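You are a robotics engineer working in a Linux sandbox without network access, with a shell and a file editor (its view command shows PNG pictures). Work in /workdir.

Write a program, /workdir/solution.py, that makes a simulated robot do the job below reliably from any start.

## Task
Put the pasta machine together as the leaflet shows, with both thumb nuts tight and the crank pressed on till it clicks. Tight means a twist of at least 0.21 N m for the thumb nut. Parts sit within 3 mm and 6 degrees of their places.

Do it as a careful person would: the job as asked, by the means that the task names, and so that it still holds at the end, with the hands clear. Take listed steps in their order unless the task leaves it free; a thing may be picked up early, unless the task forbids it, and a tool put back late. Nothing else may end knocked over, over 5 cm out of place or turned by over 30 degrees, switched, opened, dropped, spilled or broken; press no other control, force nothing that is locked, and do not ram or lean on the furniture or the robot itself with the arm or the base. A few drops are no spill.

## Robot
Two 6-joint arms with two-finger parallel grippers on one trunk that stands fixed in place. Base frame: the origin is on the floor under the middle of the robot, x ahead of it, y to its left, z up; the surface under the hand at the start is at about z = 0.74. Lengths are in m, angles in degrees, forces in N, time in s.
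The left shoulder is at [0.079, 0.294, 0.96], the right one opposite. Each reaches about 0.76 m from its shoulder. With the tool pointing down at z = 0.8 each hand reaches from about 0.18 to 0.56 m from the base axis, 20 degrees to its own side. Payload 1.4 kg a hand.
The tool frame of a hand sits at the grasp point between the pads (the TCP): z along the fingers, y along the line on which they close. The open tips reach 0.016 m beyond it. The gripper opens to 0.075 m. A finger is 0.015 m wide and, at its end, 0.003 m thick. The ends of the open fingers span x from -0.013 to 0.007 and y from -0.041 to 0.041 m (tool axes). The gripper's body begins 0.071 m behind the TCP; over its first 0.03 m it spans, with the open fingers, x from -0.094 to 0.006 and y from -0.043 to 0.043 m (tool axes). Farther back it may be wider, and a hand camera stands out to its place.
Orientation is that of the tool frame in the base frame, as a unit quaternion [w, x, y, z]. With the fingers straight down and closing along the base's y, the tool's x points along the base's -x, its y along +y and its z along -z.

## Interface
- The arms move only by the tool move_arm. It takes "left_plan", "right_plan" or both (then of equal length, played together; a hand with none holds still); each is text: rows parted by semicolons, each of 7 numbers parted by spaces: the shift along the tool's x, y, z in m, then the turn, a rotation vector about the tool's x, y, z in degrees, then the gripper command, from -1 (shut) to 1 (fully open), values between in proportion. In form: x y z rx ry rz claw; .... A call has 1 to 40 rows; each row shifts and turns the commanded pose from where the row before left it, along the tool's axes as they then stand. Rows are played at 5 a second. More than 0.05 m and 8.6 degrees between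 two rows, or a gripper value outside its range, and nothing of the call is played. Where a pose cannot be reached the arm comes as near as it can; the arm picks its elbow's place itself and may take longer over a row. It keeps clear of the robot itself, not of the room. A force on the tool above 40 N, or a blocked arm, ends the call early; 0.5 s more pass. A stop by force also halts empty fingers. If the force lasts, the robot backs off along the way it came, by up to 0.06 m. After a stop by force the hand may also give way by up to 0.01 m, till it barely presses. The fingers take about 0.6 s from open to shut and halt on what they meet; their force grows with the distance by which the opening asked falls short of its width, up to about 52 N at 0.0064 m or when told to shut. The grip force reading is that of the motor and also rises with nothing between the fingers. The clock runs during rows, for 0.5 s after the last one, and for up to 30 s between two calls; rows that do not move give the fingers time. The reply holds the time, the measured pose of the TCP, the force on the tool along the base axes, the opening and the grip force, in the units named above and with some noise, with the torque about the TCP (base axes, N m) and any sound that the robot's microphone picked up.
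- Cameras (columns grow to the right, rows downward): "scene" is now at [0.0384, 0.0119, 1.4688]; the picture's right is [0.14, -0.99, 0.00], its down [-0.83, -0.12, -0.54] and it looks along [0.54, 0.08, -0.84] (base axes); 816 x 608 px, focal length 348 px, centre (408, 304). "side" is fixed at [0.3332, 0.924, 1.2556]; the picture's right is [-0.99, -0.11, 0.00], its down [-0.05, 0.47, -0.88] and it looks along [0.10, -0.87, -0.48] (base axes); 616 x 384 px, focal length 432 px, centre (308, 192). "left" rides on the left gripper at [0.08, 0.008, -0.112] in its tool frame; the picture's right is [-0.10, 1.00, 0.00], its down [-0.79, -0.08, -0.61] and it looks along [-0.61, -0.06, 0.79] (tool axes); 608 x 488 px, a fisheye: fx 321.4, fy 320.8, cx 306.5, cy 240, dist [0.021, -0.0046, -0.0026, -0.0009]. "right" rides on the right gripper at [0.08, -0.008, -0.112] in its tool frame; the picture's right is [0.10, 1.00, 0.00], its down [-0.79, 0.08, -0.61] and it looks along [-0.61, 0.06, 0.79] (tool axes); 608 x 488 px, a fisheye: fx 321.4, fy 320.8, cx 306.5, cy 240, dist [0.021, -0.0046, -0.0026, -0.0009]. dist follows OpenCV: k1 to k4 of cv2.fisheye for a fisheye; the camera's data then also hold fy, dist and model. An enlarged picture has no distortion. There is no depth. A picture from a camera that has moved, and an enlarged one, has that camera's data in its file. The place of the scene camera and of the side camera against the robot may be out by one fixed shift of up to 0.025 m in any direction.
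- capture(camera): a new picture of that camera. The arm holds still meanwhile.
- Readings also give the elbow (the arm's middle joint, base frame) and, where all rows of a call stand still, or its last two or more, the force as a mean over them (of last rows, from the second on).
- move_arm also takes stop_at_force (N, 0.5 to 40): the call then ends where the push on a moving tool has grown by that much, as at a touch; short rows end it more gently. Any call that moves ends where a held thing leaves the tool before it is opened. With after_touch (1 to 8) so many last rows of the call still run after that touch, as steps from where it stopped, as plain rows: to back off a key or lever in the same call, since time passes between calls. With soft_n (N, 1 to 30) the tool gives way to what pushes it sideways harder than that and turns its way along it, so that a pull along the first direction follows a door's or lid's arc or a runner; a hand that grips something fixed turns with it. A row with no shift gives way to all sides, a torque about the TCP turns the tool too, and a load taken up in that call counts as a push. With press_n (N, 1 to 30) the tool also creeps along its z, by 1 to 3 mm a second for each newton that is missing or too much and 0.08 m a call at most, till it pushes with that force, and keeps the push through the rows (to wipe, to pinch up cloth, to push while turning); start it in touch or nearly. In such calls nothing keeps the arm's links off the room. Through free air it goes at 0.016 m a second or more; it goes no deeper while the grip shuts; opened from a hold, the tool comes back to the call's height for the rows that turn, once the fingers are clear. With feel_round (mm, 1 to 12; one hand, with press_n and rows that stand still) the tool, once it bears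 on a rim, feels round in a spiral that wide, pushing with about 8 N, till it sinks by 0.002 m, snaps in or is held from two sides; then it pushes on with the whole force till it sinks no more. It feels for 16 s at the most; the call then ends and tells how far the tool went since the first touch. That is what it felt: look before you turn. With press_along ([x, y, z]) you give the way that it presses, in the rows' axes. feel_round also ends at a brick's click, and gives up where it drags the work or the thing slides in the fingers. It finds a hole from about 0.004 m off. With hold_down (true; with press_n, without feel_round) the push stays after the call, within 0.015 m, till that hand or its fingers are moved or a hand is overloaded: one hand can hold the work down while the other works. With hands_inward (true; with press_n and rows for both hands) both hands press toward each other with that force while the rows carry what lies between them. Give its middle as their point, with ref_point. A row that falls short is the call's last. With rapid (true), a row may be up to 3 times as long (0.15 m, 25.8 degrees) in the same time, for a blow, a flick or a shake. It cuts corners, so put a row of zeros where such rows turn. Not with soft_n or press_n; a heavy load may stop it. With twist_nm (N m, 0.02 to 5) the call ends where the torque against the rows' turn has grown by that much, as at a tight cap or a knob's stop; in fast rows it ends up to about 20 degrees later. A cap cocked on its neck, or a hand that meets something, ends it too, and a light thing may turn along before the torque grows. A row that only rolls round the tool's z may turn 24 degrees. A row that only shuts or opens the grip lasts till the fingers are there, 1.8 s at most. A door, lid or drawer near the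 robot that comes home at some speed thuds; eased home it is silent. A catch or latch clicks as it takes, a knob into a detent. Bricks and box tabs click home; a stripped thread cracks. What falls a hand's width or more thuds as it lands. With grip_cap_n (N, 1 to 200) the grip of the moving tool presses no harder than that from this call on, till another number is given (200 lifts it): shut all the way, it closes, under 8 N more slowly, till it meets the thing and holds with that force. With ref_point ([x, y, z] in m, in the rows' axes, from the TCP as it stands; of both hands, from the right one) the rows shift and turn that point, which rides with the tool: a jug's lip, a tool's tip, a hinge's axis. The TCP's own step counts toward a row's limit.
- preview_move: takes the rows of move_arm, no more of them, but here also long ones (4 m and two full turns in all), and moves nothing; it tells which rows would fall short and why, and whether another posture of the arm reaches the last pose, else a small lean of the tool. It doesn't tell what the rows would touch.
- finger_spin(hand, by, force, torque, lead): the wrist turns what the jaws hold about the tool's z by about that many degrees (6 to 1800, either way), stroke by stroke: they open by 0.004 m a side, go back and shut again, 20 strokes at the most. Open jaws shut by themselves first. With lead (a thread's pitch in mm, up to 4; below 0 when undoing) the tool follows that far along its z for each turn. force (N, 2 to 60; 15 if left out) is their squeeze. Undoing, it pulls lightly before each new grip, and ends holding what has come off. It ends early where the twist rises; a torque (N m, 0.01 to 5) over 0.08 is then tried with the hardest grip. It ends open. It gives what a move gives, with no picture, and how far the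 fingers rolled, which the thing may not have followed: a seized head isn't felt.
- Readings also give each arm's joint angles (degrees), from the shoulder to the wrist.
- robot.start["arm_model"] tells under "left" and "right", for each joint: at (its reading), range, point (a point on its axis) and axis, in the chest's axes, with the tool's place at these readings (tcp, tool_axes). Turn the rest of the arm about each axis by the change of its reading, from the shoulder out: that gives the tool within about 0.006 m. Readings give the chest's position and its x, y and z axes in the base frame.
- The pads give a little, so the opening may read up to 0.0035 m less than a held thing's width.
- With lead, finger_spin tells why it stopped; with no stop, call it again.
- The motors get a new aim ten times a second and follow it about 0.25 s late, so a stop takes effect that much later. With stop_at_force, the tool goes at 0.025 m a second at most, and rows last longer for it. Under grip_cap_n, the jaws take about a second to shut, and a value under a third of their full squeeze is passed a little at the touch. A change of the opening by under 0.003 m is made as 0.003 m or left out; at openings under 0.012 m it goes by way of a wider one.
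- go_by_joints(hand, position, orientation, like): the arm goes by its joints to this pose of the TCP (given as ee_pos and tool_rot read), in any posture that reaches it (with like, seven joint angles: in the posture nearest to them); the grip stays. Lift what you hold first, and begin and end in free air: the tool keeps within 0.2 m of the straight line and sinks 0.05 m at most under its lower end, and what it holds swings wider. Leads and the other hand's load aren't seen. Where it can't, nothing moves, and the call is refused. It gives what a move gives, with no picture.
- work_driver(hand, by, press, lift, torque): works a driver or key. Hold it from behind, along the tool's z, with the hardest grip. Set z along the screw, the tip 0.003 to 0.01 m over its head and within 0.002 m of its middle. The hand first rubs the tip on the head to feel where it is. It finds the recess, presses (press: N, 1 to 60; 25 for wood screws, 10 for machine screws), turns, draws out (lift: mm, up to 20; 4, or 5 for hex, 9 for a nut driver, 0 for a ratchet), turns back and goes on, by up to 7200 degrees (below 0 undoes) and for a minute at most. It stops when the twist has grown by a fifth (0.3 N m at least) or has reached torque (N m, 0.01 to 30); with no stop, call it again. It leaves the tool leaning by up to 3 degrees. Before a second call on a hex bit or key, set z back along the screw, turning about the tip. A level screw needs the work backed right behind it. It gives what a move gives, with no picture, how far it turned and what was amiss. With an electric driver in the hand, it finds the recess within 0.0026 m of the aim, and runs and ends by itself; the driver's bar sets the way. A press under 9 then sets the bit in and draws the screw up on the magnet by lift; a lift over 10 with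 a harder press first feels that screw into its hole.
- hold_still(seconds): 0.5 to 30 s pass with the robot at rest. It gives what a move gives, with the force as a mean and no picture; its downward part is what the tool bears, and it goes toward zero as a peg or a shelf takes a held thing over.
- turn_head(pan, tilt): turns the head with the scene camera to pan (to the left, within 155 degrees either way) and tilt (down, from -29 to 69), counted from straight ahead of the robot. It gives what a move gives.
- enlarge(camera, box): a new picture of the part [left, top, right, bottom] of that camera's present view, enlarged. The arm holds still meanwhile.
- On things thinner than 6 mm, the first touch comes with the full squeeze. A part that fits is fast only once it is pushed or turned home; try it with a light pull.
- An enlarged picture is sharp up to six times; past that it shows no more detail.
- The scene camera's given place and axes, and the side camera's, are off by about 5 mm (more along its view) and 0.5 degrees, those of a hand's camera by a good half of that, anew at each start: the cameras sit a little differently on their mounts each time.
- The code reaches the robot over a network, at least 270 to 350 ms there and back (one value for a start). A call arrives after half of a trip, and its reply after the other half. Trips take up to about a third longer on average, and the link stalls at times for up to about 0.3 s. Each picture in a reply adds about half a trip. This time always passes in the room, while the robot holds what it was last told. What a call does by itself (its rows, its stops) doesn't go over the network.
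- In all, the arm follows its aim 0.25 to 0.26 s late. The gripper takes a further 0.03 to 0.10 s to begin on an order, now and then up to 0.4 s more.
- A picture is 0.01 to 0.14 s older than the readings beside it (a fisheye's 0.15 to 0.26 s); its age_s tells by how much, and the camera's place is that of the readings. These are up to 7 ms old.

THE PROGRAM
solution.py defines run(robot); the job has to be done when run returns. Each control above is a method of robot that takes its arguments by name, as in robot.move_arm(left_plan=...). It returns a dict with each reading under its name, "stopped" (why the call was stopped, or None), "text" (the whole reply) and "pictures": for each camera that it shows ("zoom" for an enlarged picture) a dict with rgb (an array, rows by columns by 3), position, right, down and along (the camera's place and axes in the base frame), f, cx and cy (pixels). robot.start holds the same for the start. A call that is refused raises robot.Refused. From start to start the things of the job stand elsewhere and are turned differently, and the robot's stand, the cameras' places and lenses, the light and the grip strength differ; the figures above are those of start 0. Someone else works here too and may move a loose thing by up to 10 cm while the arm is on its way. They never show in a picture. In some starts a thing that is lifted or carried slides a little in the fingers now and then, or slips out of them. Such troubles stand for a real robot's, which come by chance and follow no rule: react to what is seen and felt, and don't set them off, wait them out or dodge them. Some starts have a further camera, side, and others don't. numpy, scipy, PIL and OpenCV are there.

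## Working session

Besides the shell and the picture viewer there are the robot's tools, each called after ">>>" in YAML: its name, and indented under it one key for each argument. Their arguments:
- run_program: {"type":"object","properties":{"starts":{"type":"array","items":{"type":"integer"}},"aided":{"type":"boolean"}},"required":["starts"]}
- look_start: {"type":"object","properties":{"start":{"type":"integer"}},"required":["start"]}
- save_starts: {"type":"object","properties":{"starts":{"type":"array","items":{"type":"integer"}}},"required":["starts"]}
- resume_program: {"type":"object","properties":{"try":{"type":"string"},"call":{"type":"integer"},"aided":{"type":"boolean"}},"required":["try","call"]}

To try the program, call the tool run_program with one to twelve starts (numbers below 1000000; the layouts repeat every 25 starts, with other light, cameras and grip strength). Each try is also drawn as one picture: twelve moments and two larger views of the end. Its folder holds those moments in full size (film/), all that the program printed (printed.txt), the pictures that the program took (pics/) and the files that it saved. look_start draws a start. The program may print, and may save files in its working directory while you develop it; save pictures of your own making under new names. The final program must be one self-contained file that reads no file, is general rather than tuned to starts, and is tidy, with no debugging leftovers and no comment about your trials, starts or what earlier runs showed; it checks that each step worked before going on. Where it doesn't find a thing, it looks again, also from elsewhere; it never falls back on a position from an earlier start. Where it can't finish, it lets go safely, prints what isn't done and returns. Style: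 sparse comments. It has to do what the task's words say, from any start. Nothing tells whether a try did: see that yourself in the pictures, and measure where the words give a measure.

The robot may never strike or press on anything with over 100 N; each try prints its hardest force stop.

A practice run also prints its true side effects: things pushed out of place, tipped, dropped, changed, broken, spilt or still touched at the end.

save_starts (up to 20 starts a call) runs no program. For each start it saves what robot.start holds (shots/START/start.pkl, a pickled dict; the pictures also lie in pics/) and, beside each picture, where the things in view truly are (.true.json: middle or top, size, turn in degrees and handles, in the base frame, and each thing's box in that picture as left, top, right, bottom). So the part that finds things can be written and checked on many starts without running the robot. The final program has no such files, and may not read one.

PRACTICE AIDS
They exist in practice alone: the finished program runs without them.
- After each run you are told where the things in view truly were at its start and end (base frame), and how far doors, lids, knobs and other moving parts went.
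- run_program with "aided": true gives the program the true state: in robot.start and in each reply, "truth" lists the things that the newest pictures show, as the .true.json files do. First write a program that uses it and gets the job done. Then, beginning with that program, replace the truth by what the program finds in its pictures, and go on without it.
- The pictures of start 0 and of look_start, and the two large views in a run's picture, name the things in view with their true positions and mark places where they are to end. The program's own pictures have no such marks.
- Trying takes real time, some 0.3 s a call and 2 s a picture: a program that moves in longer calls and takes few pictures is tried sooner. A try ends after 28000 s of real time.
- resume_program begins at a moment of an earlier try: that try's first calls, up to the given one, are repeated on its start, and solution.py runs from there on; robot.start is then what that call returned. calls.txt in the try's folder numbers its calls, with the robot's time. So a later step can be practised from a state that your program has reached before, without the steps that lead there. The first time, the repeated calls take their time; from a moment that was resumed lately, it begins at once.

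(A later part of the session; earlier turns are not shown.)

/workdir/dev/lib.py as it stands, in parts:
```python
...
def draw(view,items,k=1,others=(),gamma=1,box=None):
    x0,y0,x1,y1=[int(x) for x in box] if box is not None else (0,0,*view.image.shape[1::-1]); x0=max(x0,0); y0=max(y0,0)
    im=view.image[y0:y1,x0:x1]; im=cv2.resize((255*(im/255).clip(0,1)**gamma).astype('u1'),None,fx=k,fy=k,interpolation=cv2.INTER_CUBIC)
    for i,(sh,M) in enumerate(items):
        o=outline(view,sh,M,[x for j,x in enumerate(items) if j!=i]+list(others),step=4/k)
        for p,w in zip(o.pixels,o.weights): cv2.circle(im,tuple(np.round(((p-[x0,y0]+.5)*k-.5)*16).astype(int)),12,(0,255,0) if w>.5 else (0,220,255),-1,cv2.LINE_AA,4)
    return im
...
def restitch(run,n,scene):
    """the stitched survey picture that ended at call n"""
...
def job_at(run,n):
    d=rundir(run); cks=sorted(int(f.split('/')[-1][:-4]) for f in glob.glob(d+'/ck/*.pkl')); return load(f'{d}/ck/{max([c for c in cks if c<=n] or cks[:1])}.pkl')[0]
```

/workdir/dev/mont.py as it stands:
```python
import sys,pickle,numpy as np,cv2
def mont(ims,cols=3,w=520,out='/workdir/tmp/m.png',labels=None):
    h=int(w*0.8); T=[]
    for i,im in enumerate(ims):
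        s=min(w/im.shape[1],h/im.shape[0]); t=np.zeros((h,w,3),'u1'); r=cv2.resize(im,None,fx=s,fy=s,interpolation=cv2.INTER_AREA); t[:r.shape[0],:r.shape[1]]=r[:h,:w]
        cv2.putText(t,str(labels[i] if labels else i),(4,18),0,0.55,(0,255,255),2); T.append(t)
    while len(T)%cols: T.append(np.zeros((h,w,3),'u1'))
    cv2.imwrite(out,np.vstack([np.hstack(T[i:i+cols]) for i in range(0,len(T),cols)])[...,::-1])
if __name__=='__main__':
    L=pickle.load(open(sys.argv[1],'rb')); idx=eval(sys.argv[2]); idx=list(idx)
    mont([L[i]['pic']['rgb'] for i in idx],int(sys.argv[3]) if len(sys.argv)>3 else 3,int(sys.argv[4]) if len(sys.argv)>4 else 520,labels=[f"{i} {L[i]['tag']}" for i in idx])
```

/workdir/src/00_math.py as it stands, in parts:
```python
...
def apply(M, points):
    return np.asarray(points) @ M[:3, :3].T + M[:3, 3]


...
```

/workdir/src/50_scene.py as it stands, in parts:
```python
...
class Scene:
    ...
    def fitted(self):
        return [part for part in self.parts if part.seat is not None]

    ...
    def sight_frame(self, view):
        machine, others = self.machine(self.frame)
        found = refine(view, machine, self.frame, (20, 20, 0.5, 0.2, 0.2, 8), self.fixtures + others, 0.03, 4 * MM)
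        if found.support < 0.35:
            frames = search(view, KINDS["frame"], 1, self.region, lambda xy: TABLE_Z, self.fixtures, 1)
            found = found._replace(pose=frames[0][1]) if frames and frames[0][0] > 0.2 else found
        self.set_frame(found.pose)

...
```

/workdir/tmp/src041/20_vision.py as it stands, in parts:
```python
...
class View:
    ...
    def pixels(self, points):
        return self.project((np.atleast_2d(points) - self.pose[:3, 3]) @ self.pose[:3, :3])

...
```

```bash
cd /workdir; cat src/65_plan.py; cat src/60_grips.py; sed -n 60,117p src/15_parts.py; cat dev/lib.py | head -150
```

```text
# ---------------------------------------------------------------- choosing grips

RELAY, STAND_OFF, LIFT, RAKING = 8.0, 0.06, 0.035, 6.0
TILTS = (15, 0, 30, -15, 45, -30)


def lean_of(tools):
    return np.degrees(np.arccos(np.clip(-tools[..., 2, 2], -1, 1)))


def reach_costs(arm, tools, away):
    """The cost of tool poses for an arm, which also has to back off from them along the tool and by away."""
    margins, moved = arm.solve(tools)[1], tools.copy()
    moved[..., :3, 3] += away
    for others in (moved, tools @ shift(-0.7 * STAND_OFF * Z)):
        ok = margins > 2
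        margins[ok] = np.minimum(margins[ok], arm.solve(others[ok])[1])
    return np.where(margins > 2, 4 * (1 - ramp(margins, 2, 16)) ** 2, np.inf)


def room_costs(room, least):
    return np.where(room > least, 2.5 * (1 - ramp(room, least, least + 5 * MM)) ** 2, np.inf)


class Options:
    """Ways to hold a part at one pose: tool poses, each with its grip's number and a cost."""

    def __init__(self, kind, M, turns, askew=False):
        self.grips, variants, extras = GRIPS[kind.name], [], []
        square = M @ turns[:, None] @ self.grips.tools @ shift(0.01 * Z)
        for tilt, yaw in itertools.product((0, -10, 10), (0, -12, 12, -24, 24)) if askew else [(0, 0)]:
            tools = square @ turn(X, tilt)
            tools[..., :3, :3] = turn(Z, yaw)[:3, :3] @ tools[..., :3, :3]
            variants.append(tools @ shift(-0.01 * Z))
            extras.append((tilt / 7) ** 2 + (yaw / 10) ** 2)
        tools = np.array(variants)
        variant, turned, index = np.indices(tools.shape[:3])
        costs = self.grips.costs[index] + (lean_of(tools) / 40) ** 2 + np.array(extras)[variant]
        keep = lean_of(tools) < 63
        self.tools, self.index, self.costs, self.parts = tools[keep], index[keep], costs[keep], (M @ turns)[turned[keep]]

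    @property
    def widths(self):
        return self.grips.widths[self.index]

    def add(self, costs):
        self.costs = self.costs + costs
        return self.only(np.isfinite(self.costs))

    def only(self, keep):
        self.tools, self.index, self.costs, self.parts = (a[keep] for a in (self.tools, self.index, self.costs, self.parts))
        return self

    def over(self, floor, shape):
        """Raises the fingers clear of a floor, and keeps the ways in which both still bite on the part."""
        points = extremes(self.tools, self.widths + TAKE_GAP)
        heights = points[..., 2] - floor(points)
        rise = np.maximum(2.5 * MM - heights[:, :8].min(1), 0)
        self.tools[:, 2, 3] += rise
        pads = np.array([(0, side, z * MM, 1) for side in SIDES for z in (13.5, 10, 6)])[None].repeat(len(rise), 0)
        pads[..., 1] *= self.widths[:, None] / 2 - 3 * MM
        pads = pads @ (np.linalg.inv(self.parts) @ self.tools).transpose(0, 2, 1)
        bite = shape.distance(pads[..., :3].reshape(-1, 3)).reshape(-1, 2, 3).min(2).max(1) < 0.3 * MM
        costs = (rise / (2.5 * MM)) ** 2 + room_costs(heights[:, 8:].min(1), 4 * MM)
        return self.add(np.where(bite & (rise < 6 * MM), costs, np.inf))

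    def moved(self, M):
        other = copy.copy(self)
        other.tools, other.parts = M @ self.tools, M @ self.parts
        return other

    def rate(self, arms, away, extra=0):
        self.rated = np.array([self.costs + reach_costs(arm, self.tools, away) for arm in arms]) + extra
        self.holds = np.full((len(arms), len(self.grips.costs)), np.inf)
        for hold, rated in zip(self.holds, self.rated):
            np.minimum.at(hold, self.index, rated)
        return self

    def best(self, hold):
        return int(np.argmin(np.where(self.index == hold[1], self.rated[hold[0]], np.inf)))


def table_options(scene, arms, kind, M, without, askew=False):
    """Ways to take a part that lies at M, or to lay it there."""
    under = scene.gap_under(kind, M)
    options = Options(kind, M, kind.turns, askew).over(lambda points: scene.floor(points) + under, kind.shape)
    options.only(np.any([arm.solve(options.tools)[1] > 2 for arm in arms], 0))
    points = scene.points(apply(M, kind.shape.middle), without)
    for away, back, extra, least in ((0, 0, 0, 1.5), (0, 1, 1, 4), (0, 0.6, 0, 3), (0.35, 0, 0, 1.5), (1, 0, 0, 1.5)):
        tools = shift(away * LIFT * Z) @ options.tools @ shift(-back * STAND_OFF * Z)
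        room = clearance(tools, options.widths, np.minimum(options.widths + TAKE_GAP + extra, FULL_GAP), points)
        options.add(np.minimum(room_costs(room, least * MM) / (1 + 3 * bool(away or back)), 3 if away == 1 else np.inf))
    return options.add(scene.shunned(options.tools)).rate(arms, LIFT * Z)


def takings(scene, arms, part):
    return table_options(scene, arms, part.kind, part.pose, part, not part.kind.round)


def points_round(bodies, place):
    """Points on bodies that are given in the frame's axes."""
    return gather([(shape, shift(TABLE_Z * Z) @ M) for shape, M in bodies], place + TABLE_Z * Z, 0.075, 0.27) - TABLE_Z * Z


def seat_options(seat, bodies):
    """Ways to hold a part in its seat among the bodies that are there already, all in the frame's axes."""
    options = Options(seat.kind, seat.pose, seat.turns).over(lambda points: 0, seat.kind.shape)
    options.only(np.abs(options.tools[:, 2, 1]) < 0.55)
    if seat.kind.name == "nut":
        options.add((lean_of(options.tools) / 20) ** 2)
    points = points_round(bodies, seat.pose[:3, 3])
    for away, back in ((0, 0), (seat.entry + 0.014, 0), (0.5 * seat.entry, 0), (0, 0.02), (0, 0.04)):
        tools = shift(away * seat.way) @ options.tools @ shift(-back * Z)
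        room = clearance(tools, options.widths, options.widths + FREE_GAP * (not away), points)
        options.add(room_costs(room, 0.5 * MM) / (1 + 5 * bool(away or back)))
    return options


def lowered(arm, tools, cranks, tilt, share, points):
    """Tool poses once the crank has gone a share of its way to hanging, with its handle slipping in the fingers so that
    the hand turns by that share of tilt only; and which of them are free."""
    rolls, handle = np.degrees(np.arctan2(cranks[..., 2, 1], cranks[..., 2, 2])), shift(0, 0, -THROW * MM)
    grips = handle @ spin(0, (rolls - np.sign(rolls) * tilt) * share) @ inv(handle) @ np.linalg.inv(cranks) @ tools
    tools, skin = cranks @ spin(0, -rolls * share) @ grips, SHAPES["crank"].skin(2 * MM)
    free = (arm.solve(tools)[1] > 2) & (extremes(tools, 0.04)[..., 2].min(1) > MAT_Z + 2 * MM)
    free[free] = clearance(grips[free], 0.021, 0.04, skin[skin[:, 0] < 26 * MM]) > MM
    free[free] = clearance(tools[free], 0.021, 0.04, points) > 5 * MM
    return tools, free


class Pokes:
    """Tool poses, in the frame's axes, at which the finger tips push on a point (mm), or on either side of it."""

    def __init__(self, points, force, bodies, opening=0, steepest=45, lowest=0.02):
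        self.force, self.opening, way, self.tools = force, opening, unit(force), np.zeros((0, 4, 4))
        leans, rolls = (range(15, 91, 15), (0, 180)) if opening else (range(0, steepest + 1, 15), range(0, 360, 30))
        turns = np.array([swing(Z, way) @ turn(Z, side) @ turn(Y, lean) @ turn(Z, roll) for lean in leans
                          for side in range(0, 360, 30 if lean else 360) for roll in rolls])
        turns = turns[lean_of(turns) < (63 if opening else 180)]
        tips = TIP + np.clip(4 * way @ turns[:, :3, :3], -1, 1) * (6.5 * MM, 3 * MM, 0)
        for point in np.array(points) * MM:
            tools = shift(point) @ turns @ np.array([shift(-tip) for tip in tips])
            around = points_round(bodies, point)
            room = clearance(shift(-8 * MM * way) @ tools, opening, opening, around)
            free = (room > 5 * MM) & (extremes(tools, opening)[..., 2].min(1) > lowest)
            self.tools = np.vstack([self.tools, tools[free]])

    def costs(self, arm, frames, fixtures, step=1):
        """The cost of each tool pose at each pose of the frame; the soft joints must not give too far."""
        tools = frames[:, None] @ self.tools[::step]
        costs = reach_costs(arm, tools, np.zeros(3))
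        reached = np.isfinite(costs)
        q = arm.solve(tools[reached])[0]
        give = arm.deflection(q, (frames[:, :3, :3] @ self.force)[np.nonzero(reached)[0]], TIP)
        travel = np.linalg.norm((arm.forward(q + give) - arm.forward(q))[:, :3, 3], axis=1)
        strain = np.maximum(np.abs(give).max(1, initial=0) / 14, travel / 0.095)
        costs[reached] += 3 * strain ** 3 + 9 * (arm.margin(q + give) < 1) + 40 * (1 - ramp(arm.room(q, fixtures), 0, 0.04)) ** 2
        return costs + bool(self.opening) * (lean_of(tools) / 40) ** 2


class Depots:
    """Places to lay a part down on its way, to change the grip or the hand."""

    def __init__(self, scene, arms, part, avoid=()):
        kind, poses, holds, room = part.kind, [], [], scene.bare_room(part, avoid)
        grid = grid_over(scene.region, 0.012)
        grid = grid[room(grid) > 0.016]
        for R in kind.attitudes(15):
            M = lying(kind, R, np.zeros(2), lambda points: -kind.lift)
            options = Options(kind, M, kind.turns).add(unsteady(kind, R))
            rooms = np.minimum(room(grid[:, None] + apply(M, kind.shape.skin(10 * MM))[:, :2]).min(1), 0.03)
            for _ in range(16 if len(options.costs) else 0):
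                if rooms.max(initial=0) < 6 * MM:
                    break
                xy = grid[rooms.argmax()]
                place = shift(*xy, scene.floor(xy))
                poses.append(place @ M)
                holds.append(options.moved(place).over(scene.floor, kind.shape).rate(arms, LIFT * Z).holds + 0.01 / rooms.max())
                rooms[np.linalg.norm(grid - xy, axis=1) < 0.065] = 0
        self.scene, self.arms, self.part, self.checked = scene, arms, part, {}
        for other, M in scene.cradles:
            for N in (M, M @ turn(Z, 180)) if other.shape.girth == kind.shape.girth and not overlaps(
                    kind.shape, M, scene.bodies(part)) else ():
                self.checked[len(poses)] = table_options(scene, arms, kind, N, part)
                holds.append(self.checked[len(poses)].holds)
                poses.append(N)
        self.poses, self.holds = poses, np.reshape(holds, (len(poses), len(arms), len(GRIPS[kind.name].costs)))

    def check(self, i):
        """Rates a place anew, with regard to the things round it."""
        options = self.checked[i] = table_options(self.scene, self.arms, self.part.kind, self.poses[i], self.part)
        self.holds[i] = np.maximum(self.holds[i], options.holds + unsteady(self.part.kind, self.poses[i]))

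    def spread(self, holds):
        """The costs of holds after each further lay-down."""
        stages = [holds]
        for _ in range(3 if self.poses else 0):
            stages.append(((stages[-1] + self.holds).min((1, 2))[:, None, None] + self.holds).min(0) + RELAY)
        return np.array(stages)


def unsteady(kind, R):
    """What a way to lie costs because the part may roll off or topple."""
    if kind.round and angle(R[:3, :3] @ kind.axis, Z) % 179 > 1:
        return 12
    return 1.5 * (kind.name == "block" and R[2, 2] > 0.9) + 6 * (kind.name == "keeper" and abs(R[2, 1]) > 0.9)


Leg = namedtuple("Leg", "cost hold depot")


def first_leg(scene, arms, part, start, goal):
    """The cheapest way from the holds at the start to those at the goal: its first hold, and where that ends."""
    direct = start + goal
    if direct.min() < RELAY + 3 or not np.isfinite(start.min() + goal.min()):
        return Leg(direct.min(), np.unravel_index(direct.argmin(), direct.shape), None)
    depots = Depots(scene, arms, part)
    while True:
        stages = depots.spread(goal)
        totals = stages + start
        count, *hold = np.unravel_index(totals.argmin(), totals.shape)
        chain, held = [], tuple(hold)
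        for stage in stages[:count][::-1] if np.isfinite(totals.min()) else ():
            onward = depots.holds + stage
            chain.append(int(np.argmin(onward.min((1, 2)) + depots.holds[:, held[0], held[1]])))
            held = np.unravel_index(onward[chain[-1]].argmin(), stage.shape)
        unchecked = set(chain) - set(depots.checked)
        if not unchecked:
            return Leg(totals.min(), tuple(hold), depots.checked[chain[0]] if chain else None)
        for i in unchecked:
            depots.check(i)


def leg_aside(scene, arms, part, start, goal, avoid):
    """The cheapest way to lay a part down away from some places, if possible so that it can go on to its goal."""
    depots = Depots(scene, arms, part, avoid)
    while depots.poses:
        onward = np.minimum((depots.holds + depots.spread(goal).min(0)).min((1, 2)), 40)
        totals = depots.holds + start + onward[:, None, None]
        i, *hold = np.unravel_index(totals.argmin(), totals.shape)
        if i in depots.checked or not np.isfinite(totals.min()):
            return Leg(totals.min(), tuple(hold), depots.checked.get(i))
        depots.check(i)
    return Leg(np.inf, None, None)


def level_tops(part):
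    """Points well inside the level faces that a part turns upward."""
    shape, eye = part.kind.shape, part.middle + 9 * Z
    xy = grid_over(apply(part.pose, shape.corners), shape.size / 14)
    rays = unit(np.c_[xy, np.full(len(xy), part.middle[2])] + 3.5 * MM * np.array([0 * X, X, -X, Y, -Y])[:, None] - eye)
    depths = np.minimum([trace([part.body], eye, group)[0] for group in rays], 20)
    level = (np.ptp(depths, axis=0) < 2 * MM) & (depths[0] < 20)
    return eye + rays[0, level] * depths[0, level, None]


def best_rake(scene, arms, part):
    """The cheapest way to drag a part to where it can be taken: the arm, its tool pose and the stroke."""
    tops, best, table = level_tops(part), (np.inf, None), shift(TABLE_Z * Z)
    tops = tops[::len(tops) // 16 + 1]
    bodies = [(shape, inv(table) @ M) for shape, M in scene.bodies()]
    tools = table @ Pokes((tops - TABLE_Z * Z) / MM, -RAKING * Z, bodies, 0, 60, 0.012).tools
    costs = np.array([reach_costs(arm, tools, 0.02 * Z) + scene.shunned(tools) for arm in arms]) + (lean_of(tools) / 40) ** 2
    reached = np.isfinite(costs).any(0)
    tools, costs = tools[reached], costs[:, reached]
    skin, points = apply(part.pose, part.kind.shape.skin()), scene.points(part.middle, part, near=0.15)
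    levers = (tools @ np.r_[TIP, 1])[:, :3] - part.middle
    for way in spin(2, np.arange(0, 360, 22.5))[:, :3, 0] if len(tools) else ():
        room = part.kind.shape.distance(apply(inv(part.pose), points)).min(initial=1)
        for step in range(1, 9):
            stroke = 0.01 * step * way
            M = shift(stroke) @ part.pose
            if (part.kind.shape.distance(apply(inv(M), points)).min(initial=1) < min(room - 0.5 * MM, 3 * MM)
                    or (skin[:, 2] - scene.floor(skin + stroke)).min() < min((skin[:, 2] - scene.floor(skin)).min(), 0) - 3 * MM
                    or not within(scene.outline((0.04, 0.15), 0.15), part.middle + stroke)):
                break
< truncated lines 277-282 >
...    side, i = np.unravel_index(totals.argmin(), totals.shape)
                best = min(best, (totals.min(), (arms[side], part, tools[i], stroke)), key=lambda entry: entry[0])
    return best[1]
# ---------------------------------------------------------------- ways to hold a part, and its seats

TAKE_GAP, FREE_GAP = 10 * MM, 6 * MM


def grips_at(point, closing, width, leans, depths, cost=0.0, both=False, aside=0, down=-Z):
    """Tool poses round a point (mm) that come from above, leaning about the line on which they close."""
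    for y, lean, (depth, extra) in itertools.product((closing, -closing)[:1 + both], leans, depths.items()):
        z = turn(y, lean)[:3, :3] @ down
        R = np.c_[np.cross(y, z), y, z]
        yield pose(R, (np.array(point) - R @ (aside, 0, depth)) * MM), width * MM, cost + extra


def grip_options(name):
    leans, round_leans = range(-45, 46, 15), range(0, 360, 15)
    if "roller" in name:
        return [grips_at((s, 0, 0), Y, 30.4, leans, {6: 0, 11: 0.4}, (s / 20) ** 2, name == "drive roller")
                for s in range(-32, 33, 8)]
    if name == "gear":
        return [grips_at((0, 0, 0), Y, 31, range(-90, 91, 15), {11: 0, 8: 0.3}, aside=aside, cost=cost)
                for aside, cost in ((2, 0), (-1, 0.5))]
    if name == "block":
        depths = {9: 0, 12: 0.2, 14: 0.8}
        return [grips_at((0, 0, 6), Y, 22, round_leans, depths), grips_at((0, 0, 5), X, 19, round_leans, depths, 0.5)]
    if name == "keeper":
        return [*(grips_at((0, s, 4), X, 27, leans, {11: 0, 13: 0.5}, abs(s) / 30, down=down)
                  for s in range(-36, 37, 12) for down in (-Z, Z)),
                *(grips_at((12, s, 3), Z, 14, leans, {6: 0, 10: 0.5}, abs(s) / 30, True, down=-X) for s in range(-36, 37, 18))]
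    if name == "nut":
        return [grips_at((0, 0, 10.8), Y, 27, round_leans, {10: 0, 13: 0.5})]
    if name == "feed table":
        return [grips_at((s, 0, 6), Y, 48.2, leans, {10: 0, 13: 0.5}, abs(s) / 30) for s in range(-40, 41, 20)]
    if name == "guard":
        return [*(grips_at((9, 0, 133), closing, width, range(-60, 61, 15), {8: 0, 11: 0.5}, both=True)
                  for closing, width in ((Y, 13.4), (X, 17))),
                *(grips_at((-13, y, 3), Z, 6, range(-30, 31, 15), {8: 2}, abs(y) / 30, True, down=X) for y in (-52, -22, 0, 22, 52)),
                *(grips_at((15, 60.6 * s, z), Y, 4, range(-45, 46, 15), {10: 4}, abs(z - 60) / 30, True, down=-X)
                  for s in SIDES for z in (20, 60, 95))]
    return [((turn(X, side, np.array([0, 0, -THROW * MM])) @ G, width, cost)
             for side in (-90, 90) for G, width, cost in grips_at((s, 0, -THROW), Y, 21.4, leans, {8: 0}, abs(s - 42) / 10, True))
            for s in (36, 42, 48)]


class Grips:
    """All grips of a kind, as tool poses in the part's axes."""

    def __init__(self, kind):
        tools, widths, costs = map(np.array, zip(*itertools.chain(*grip_options(kind.name))))
        free = clearance(tools, widths + 3 * MM, widths + TAKE_GAP, kind.shape.skin(2 * MM)) > 0.5 * MM
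        self.tools, self.widths, self.costs = tools[free], widths[free], costs[free]


GRIPS = {name: Grips(KINDS[name]) for name in PARTS}


class Seat:
    """A place in the frame. The part comes from the direction way, first can touch at the distance entry,
    and at the distance stop goes on only by turning or pressing."""

    def __init__(self, name, label, place, way, entry, stop=0.0):
        self.kind, self.label, self.pose = KINDS[name], label, shift(np.array(place) * MM)
        self.way, self.entry, self.stop = way, entry * MM, stop * MM
        self.side_step = -0.025 * X * (name == "guard")
        self.run_up = way * (self.entry + 0.014) + 6 * MM * Z + self.side_step
        self.part, self.fast = None, False
        self.turns = spin(0, np.arange(0, 360, 15)) if name == "crank" else self.kind.turns

    def back(self, distance):
        return shift(self.way * distance) @ self.pose

    def holds(self, M, place):
        """Whether a part that is seen at M has gone home to its place."""
        away = apply(M, self.kind.shape.corners) - apply(place, self.kind.shape.corners)
        proud, tilt = away @ self.way, angle(M[:3, :3] @ self.way, place[:3, :3] @ self.way)
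        return proud.mean() + proud.max() < 5 * MM and norm(np.cross(away.mean(0), self.way)) < 4.5 * MM and tilt < 4


def leaflet_steps():
    """The seats in the leaflet's order; within a step the order is free."""
    slots, plates = list(zip(("front", "back"), SLOTS)), list(zip(("gear side", "crank side"), PLATES))
    steps = []
    for level, z, names in (("lower", LOW_AXLE, ("grooved roller", "drive roller")),
                            ("upper", HIGH_AXLE, ("grooved roller", "smooth roller"))):
        steps.append([Seat(name, f"{level} {slot} roller", (15, y, z), Z, PLATE_TOP + 15.2 - z)
                      for name, (slot, y) in zip(names, slots)])
        steps.append([Seat("gear", f"{level} {slot} gear", (-64.7, y, z), -X, 18) for slot, y in slots])
    return steps + [
        [Seat("block", f"{slot} {side} block", (x, y, 134), Z, 15) for side, x in plates for slot, y in slots],
        [Seat("keeper", f"{side} keeper", (x, MID_Y, 146), Z, 20) for side, x in plates],
        [Seat("nut", f"{side} nut", (x, MID_Y, 155.6), Z, 10, 6) for side, x in plates],
        [Seat("feed table", "feed table", (15, 78, 82), Z, 10), Seat("guard", "guard", (-91.8, MID_Y, 12), Z, 12.8)],
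        [Seat("crank", "crank", (99, SLOTS[1], LOW_AXLE), X, 19.5, 7.5)]]
}


class Kind:
    """A sort of part: its colour, the ways it can lie, and the turns that leave it looking the same."""

    def __init__(self, name, colour, rests, axis=Z, order=1, flips=None):
        self.name, self.shape, self.colour, self.rests = name, SHAPES[name], colour, rests
        self.axis, self.round = axis, order > 2
        self.girth = np.sort(self.shape.hi - self.shape.lo)[1 if name != "crank" else 0]
        self.lift = 4.8 * MM * ("roller" in name) + 8 * MM * (name == "feed table")
        self.least = 0.19 if "roller" in name or name == "crank" else 0.27
        self.turns = [turn(axis, 360 * i / order) for i in range(order)]
        if flips is not None:
            self.turns += [turn(flips, 180) @ S for S in self.turns]
        self.turns = np.array(self.turns)

    def attitudes(self, step):
        """The distinct ways to lie on a table, turned about the vertical by steps."""
        for rest in self.rests:
            up = rest[2, :3]
            alike = sum(angle(S[:3, :3] @ up, up) < 1 for S in self.turns)
            for yaw in np.arange(0, 360 / alike, step):
                yield turn(Z, yaw) @ rest

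    def slants(self, count):
        """Ways to lie propped up on an edge or on another thing."""
        random = np.random.default_rng(2)
        for i in range(count):
            yaw, side, tilt = random.uniform((0, 0, 10), (360, 360, 50))
            yield turn(Z, yaw) @ turn(X, tilt) @ turn(Z, side) @ self.rests[i % len(self.rests)]

    def nearest(self, M, like):
        """Of the poses that look the same as M, the one nearest to a given one."""
        options = M @ self.turns
        M = options[np.argmax((options[:, :3, :3] * like[:3, :3]).sum((1, 2)))]
        if self.round:
            M = pose(swing(like[:3, :3] @ self.axis, M[:3, :3] @ self.axis) @ like, M[:3, 3])
        return M


UPRIGHT = np.eye(4)
KINDS = {kind.name: kind for kind in (
    Kind("frame", RED, [UPRIGHT]),
    Kind("leaflet", WHITE, [turn(Y, 29)]),
    Kind("guard", RED, [UPRIGHT, turn(Y, 90), turn(Y, -100)]),
    Kind("grooved roller", BRASS, [UPRIGHT], X, 24, Z),
    Kind("feed table", WOOD, [UPRIGHT], Z, 2),
    Kind("drive roller", STEEL, [UPRIGHT], X, 24),
    Kind("smooth roller", STEEL, [UPRIGHT], X, 24, Z),
    Kind("keeper", BLACK, [UPRIGHT, turn(Y, 90), turn(X, 180), turn(X, 90)], Z, 2),
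    Kind("crank", STEEL, [turn(X, 90), turn(X, -90)]),
    Kind("block", BRASS, [UPRIGHT, turn(Y, 90), turn(X, 90), turn(X, 180)], Z, 2),
    Kind("gear", CREAM, [UPRIGHT, turn(Y, 90)], X, 24, Z),
    Kind("nut", STEEL, [UPRIGHT, turn(X, 90), turn(X, 180)], Z, 24),
)}
WEIGHTS = {"guard": 1.0, "grooved roller": 2.0, "feed table": 0.5, "drive roller": 2.0, "smooth roller": 2.0,
           "keeper": 0.5, "crank": 0.5, "block": 0.3, "gear": 0.1, "nut": 0.2}
import sys,glob,pickle,json,time,os
def note(*a,**k): pass
show=show_survey=mark=track=note
for _f in sorted(glob.glob(os.environ.get('SRC','/workdir/src')+'/*.py')): exec(compile(open(_f).read(),_f,'exec'))
np.set_printoptions(precision=4, suppress=True, linewidth=170)
from mont import mont
def load(p): return pickle.load(open(p,'rb'))
def truth(s):
    seen={}
    for c in ['scene','left','right','side']:
        try: t=json.load(open(f'/workdir/shots/{s%25}/pics/000_{c}.true.json'))
        except: continue
        for th in t['things']: seen[(th['name'],tuple(th['centre']))]=th
    return list(seen.values())
def true_frame(s):
    t=[t for t in truth(s) if 'frame' in t['name']][0]; return pose(turn(Z,t['yaw']),[*t['centre'][:2],0.74])
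def draw(view,items,k=1,others=(),gamma=1,box=None):
    x0,y0,x1,y1=[int(x) for x in box] if box is not None else (0,0,*view.image.shape[1::-1]); x0=max(x0,0); y0=max(y0,0)
    im=view.image[y0:y1,x0:x1]; im=cv2.resize((255*(im/255).clip(0,1)**gamma).astype('u1'),None,fx=k,fy=k,interpolation=cv2.INTER_CUBIC)
    for i,(sh,M) in enumerate(items):
        o=outline(view,sh,M,[x for j,x in enumerate(items) if j!=i]+list(others),step=4/k)
        for p,w in zip(o.pixels,o.weights): cv2.circle(im,tuple(np.round(((p-[x0,y0]+.5)*k-.5)*16).astype(int)),12,(0,255,0) if w>.5 else (0,220,255),-1,cv2.LINE_AA,4)
    return im
def closeup(view,sh,M,w=400,others=(),gamma=.7,pad=.15):
    c=view.pixels(apply(M,sh.corners)); lo,hi=c.min(0),c.max(0); h=max(hi[0]-lo[0],(hi[1]-lo[1])/.8)*(.5+pad); m=(lo+hi)/2
    H,W=view.image.shape[:2]; m=np.clip(m,0,[W,H]); h=min(h,2000)
    return draw(view,[(sh,M)],w/2/h,others,gamma,[m[0]-h,m[1]-.8*h,m[0]+h,m[1]+.8*h])
def mosaic(s):
    """stitched 4x picture of a parked survey"""
    f=glob.glob(f'/workdir/runs/013_start{s}/log.pkl') or glob.glob(f'/workdir/runs/007_start{s}/log.pkl'); L=[l['pic'] for l in load(f[0]) if l['cam']=='scene']; p=L[0]; k=4
    im=cv2.resize(p['rgb'],None,fx=k,fy=k,interpolation=cv2.INTER_CUBIC); out={**p,'f':p['f']*k,'cx':p['cx']*k,'cy':p['cy']*k}
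    base=im.copy()
    for t in sorted(L[1:],key=lambda t:t['f']):
        a=out['f']/t['f']; A=np.array([[a,0,out['cx']-.5-a*(t['cx']-.5)],[0,a,out['cy']-.5-a*(t['cy']-.5)]])
        old=cv2.warpAffine(base,A,t['rgb'].shape[1::-1],flags=cv2.WARP_INVERSE_MAP|cv2.INTER_LINEAR,borderMode=cv2.BORDER_REPLICATE)[::4,::4]+1.; gain=np.median((old/(t['rgb'][::4,::4]+1.)).reshape(-1,3),0)
        cv2.warpAffine((t['rgb']*gain).clip(0,255).astype('u1'),A,im.shape[1::-1],im,cv2.INTER_LINEAR,cv2.BORDER_TRANSPARENT)
    out['rgb']=im; return p,out
import copyreg
def _kind(n): return KINDS[n]
def _shape(n): return SHAPES[n]
copyreg.pickle(Kind,lambda k:(_kind,(k.name,)))
def _red_shape(s):
    for n,x in SHAPES.items():
        if x is s: return _shape,(n,)
    return Shape,(s.solids,s.roughness/MM,s.berth/MM)
copyreg.pickle(Shape,_red_shape)
def sheet(files,cols=2,w=1000,h=520):
    ims=[cv2.resize(cv2.imread(f),(w,h),interpolation=cv2.INTER_AREA) for f in files]
    while len(ims)%cols: ims.append(ims[0]*0)
    cv2.imwrite('/workdir/tmp/m.png',np.vstack([np.hstack(ims[i:i+cols]) for i in range(0,len(ims),cols)]))
class FakeRobot:
    def __init__(s,n): s.start=load(f'/workdir/shots/{n}/start.pkl')
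def fake(n):
    link=Link(FakeRobot(n)); sc=load(f'/workdir/data/scene{n}.pkl'); sc.cradles=[(p.kind,p.pose) for p in sc.parts if p.kind.round and p.kind.name!='nut']
    return sc,[Arm(link,'left'),Arm(link,'right')]
LAYOUTS=list(range(25))
def _view(d,shape):
    v=View.__new__(View); v.__dict__.update(d); v.image=np.broadcast_to(np.float32(0),shape); v.cache={}; return v
copyreg.pickle(View,lambda v:(_view,({k:x for k,x in vars(v).items() if k not in('image','cache')},v.image.shape)))
def rundir(k): return k if '/' in str(k) else sorted(glob.glob(f'/workdir/runs/{k}*'))[0]
def seen(run,n,name=''):
    """(view, record) of a logged fit"""
    d=rundir(run); rec=load(sorted(glob.glob(f'{d}/see/{n:04d}_{name}*.pkl'))[0]); return View(pic(d,rec['pic']),rec['white'],True).placed(rec['pose']),rec
def pic(run,n):
    d=load(f'{rundir(run)}/raw/{n}.pkl'); d['rgb']=cv2.imdecode(d['rgb'],1); return d
def filepic(f):
    d=json.load(open(f+'.json')); d['rgb']=cv2.imread(f+'.png')[...,::-1].copy(); return d
def _copy(s):
    v=View.__new__(View); v.__dict__.update(s.__dict__); return v
View.__copy__=_copy

def tracks(run):
    out=[]
    with open(rundir(run)+'/track.pkl','rb') as f:
        while True:
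            try: out.append(pickle.load(f))
            except EOFError: return out
def refresh(job):
    """re-make the steps of a pickled job after the sources changed"""
    new=rated_steps()
    for a,b in zip(itertools.chain(*job.steps),itertools.chain(*new)):
        b.part=a.part; b.fast=getattr(a,"fast",a.part is not None and b.label!="crank")
        if a.part is not None: a.part.seat=pose(a.part.seat,b.pose[:3,3])
    job.scene.__dict__.setdefault("failures",[]); job.link.__dict__.setdefault("clicks",0); job.__dict__.setdefault("placed",True); job.__dict__.setdefault("surveyed",True); job.gears=[s for s in itertools.chain(*new) if s.label in [g.label for g in getattr(job,"gears",[t for t in itertools.chain(*new) if t.kind.name=="gear"])]]
    for a in job.arms:
        if not hasattr(a,'tints'): a.tints=[a.white/a.white[1]]
    for p in job.scene.parts: p.__dict__.setdefault('checked',False)
    job.steps=new; job.scene.set_frame(job.scene.frame)
View.glare=False
def remount(job,step):
    arm=[a for a in job.arms if a.load][0]; part=arm.load.part; best=[]
    for seat in [s for s in job.steps[step] if s.part is None and s.kind is part.kind]:
        g=job.goal(seat,part); i=job.arms.index(arm)
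        k=int(np.argmin([min(norm(G-S@inv(arm.load.pose)) for S in part.kind.turns) for G in GRIPS[part.kind.name].tools]))
        best.append((g.holds[i,k],seat,g,(i,k)))
    c,seat,g,hold=min(best,key=lambda b:b[0]); note('cost',c); return arm,seat,g.best(hold)
def restitch(run,n,scene):
    """the stitched survey picture that ended at call n"""
    d=rundir(run); L=[l.split()[:2] for l in open(d+'/raw.txt')]; L={int(a):b for a,b in L}; k=n
    while L.get(k)!='enlarge': k-=1
    while L.get(k)=='enlarge': k-=1
    class Lk:
        i=k-1
        def picture(s,*a): s.i+=1; return pic(d,s.i)
    corners=np.c_[np.tile(scene.region,(2,1)),np.repeat([TABLE_Z,TABLE_Z+0.1],4)]
    return View(stitch(Lk(),corners),scene.white).placed(scene.eye)
def job_at(run,n):
    d=rundir(run); cks=sorted(int(f.split('/')[-1][:-4]) for f in glob.glob(d+'/ck/*.pkl')); return load(f'{d}/ck/{max([c for c in cks if c<=n] or cks[:1])}.pkl')[0]
```

```bash
cd /workdir; cat > /tmp/a.py <<'E'
from lib import *
ims=[]
for run,ns in (('043_start102',(127,170,225)),('043_start109',(97,139))):
    for n in ns:
        job=job_at(run,n); sc=job.scene; v=restitch(run,n,sc)
        sc.sight_frame(v)
        pickle.dump((v.image.astype('u1'),),open(f'/workdir/tmp/sv_{run}_{n}.pkl','wb'))
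        c=v.pixels(apply(sc.frame,FRAME.middle))[0]
        im=draw(v,[p.body for p in sc.fitted()],1.2,[(FRAME,sc.frame)],0.8,[c[0]-260,c[1]-220,c[0]+260,c[1]+220]); ims.append(im)
        print(run,n,[(p.kind.name) for p in sc.fitted()])
while len(ims)%3: ims.append(ims[0]*0)
h=min(i.shape[0] for i in ims); w=min(i.shape[1] for i in ims)
cv2.imwrite('/workdir/tmp/m.png',np.vstack([np.hstack([i[:h,:w] for i in ims[k:k+3]]) for k in range(0,len(ims),3)])[...,::-1])
E
rm -f tmp/m.png; ./py /tmp/a.py; grep -n "slipped\|not in its seat" runs/04[013]_start*/log.txt | cut -c1-150
```

```text
043_start102 127 []
043_start102 170 []
043_start102 225 ['drive roller']
043_start109 97 []
043_start109 139 []
runs/040_start50/log.txt:351:431 SETBACK the block has slipped out of the hand
runs/040_start50/log.txt:496:622 SETBACK the keeper has slipped out of the hand
runs/040_start50/log.txt:515:660 SETBACK the keeper has slipped out of the hand
runs/040_start50/log.txt:538:712 SETBACK the keeper has slipped out of the hand
runs/040_start73/log.txt:166:199 SETBACK the smooth roller has slipped out of the hand
runs/041_start79/log.txt:679:882 SETBACK the crank has slipped out of the hand
runs/041_start93/log.txt:726:968 SETBACK the guard has slipped out of the hand
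runs/041_start94/log.txt:450:553 SETBACK the keeper has slipped out of the hand
runs/041_start98/log.txt:411:469 SETBACK the keeper has slipped out of the hand
runs/043_start102/log.txt:77:113 SETBACK the grooved roller has slipped out of the hand
runs/043_start102/log.txt:131:211 SETBACK the grooved roller has slipped out of the hand
runs/043_start109/log.txt:66:89 SETBACK the grooved roller has slipped out of the hand
runs/043_start113/log.txt:299:343 SETBACK the block has slipped out of the hand
```

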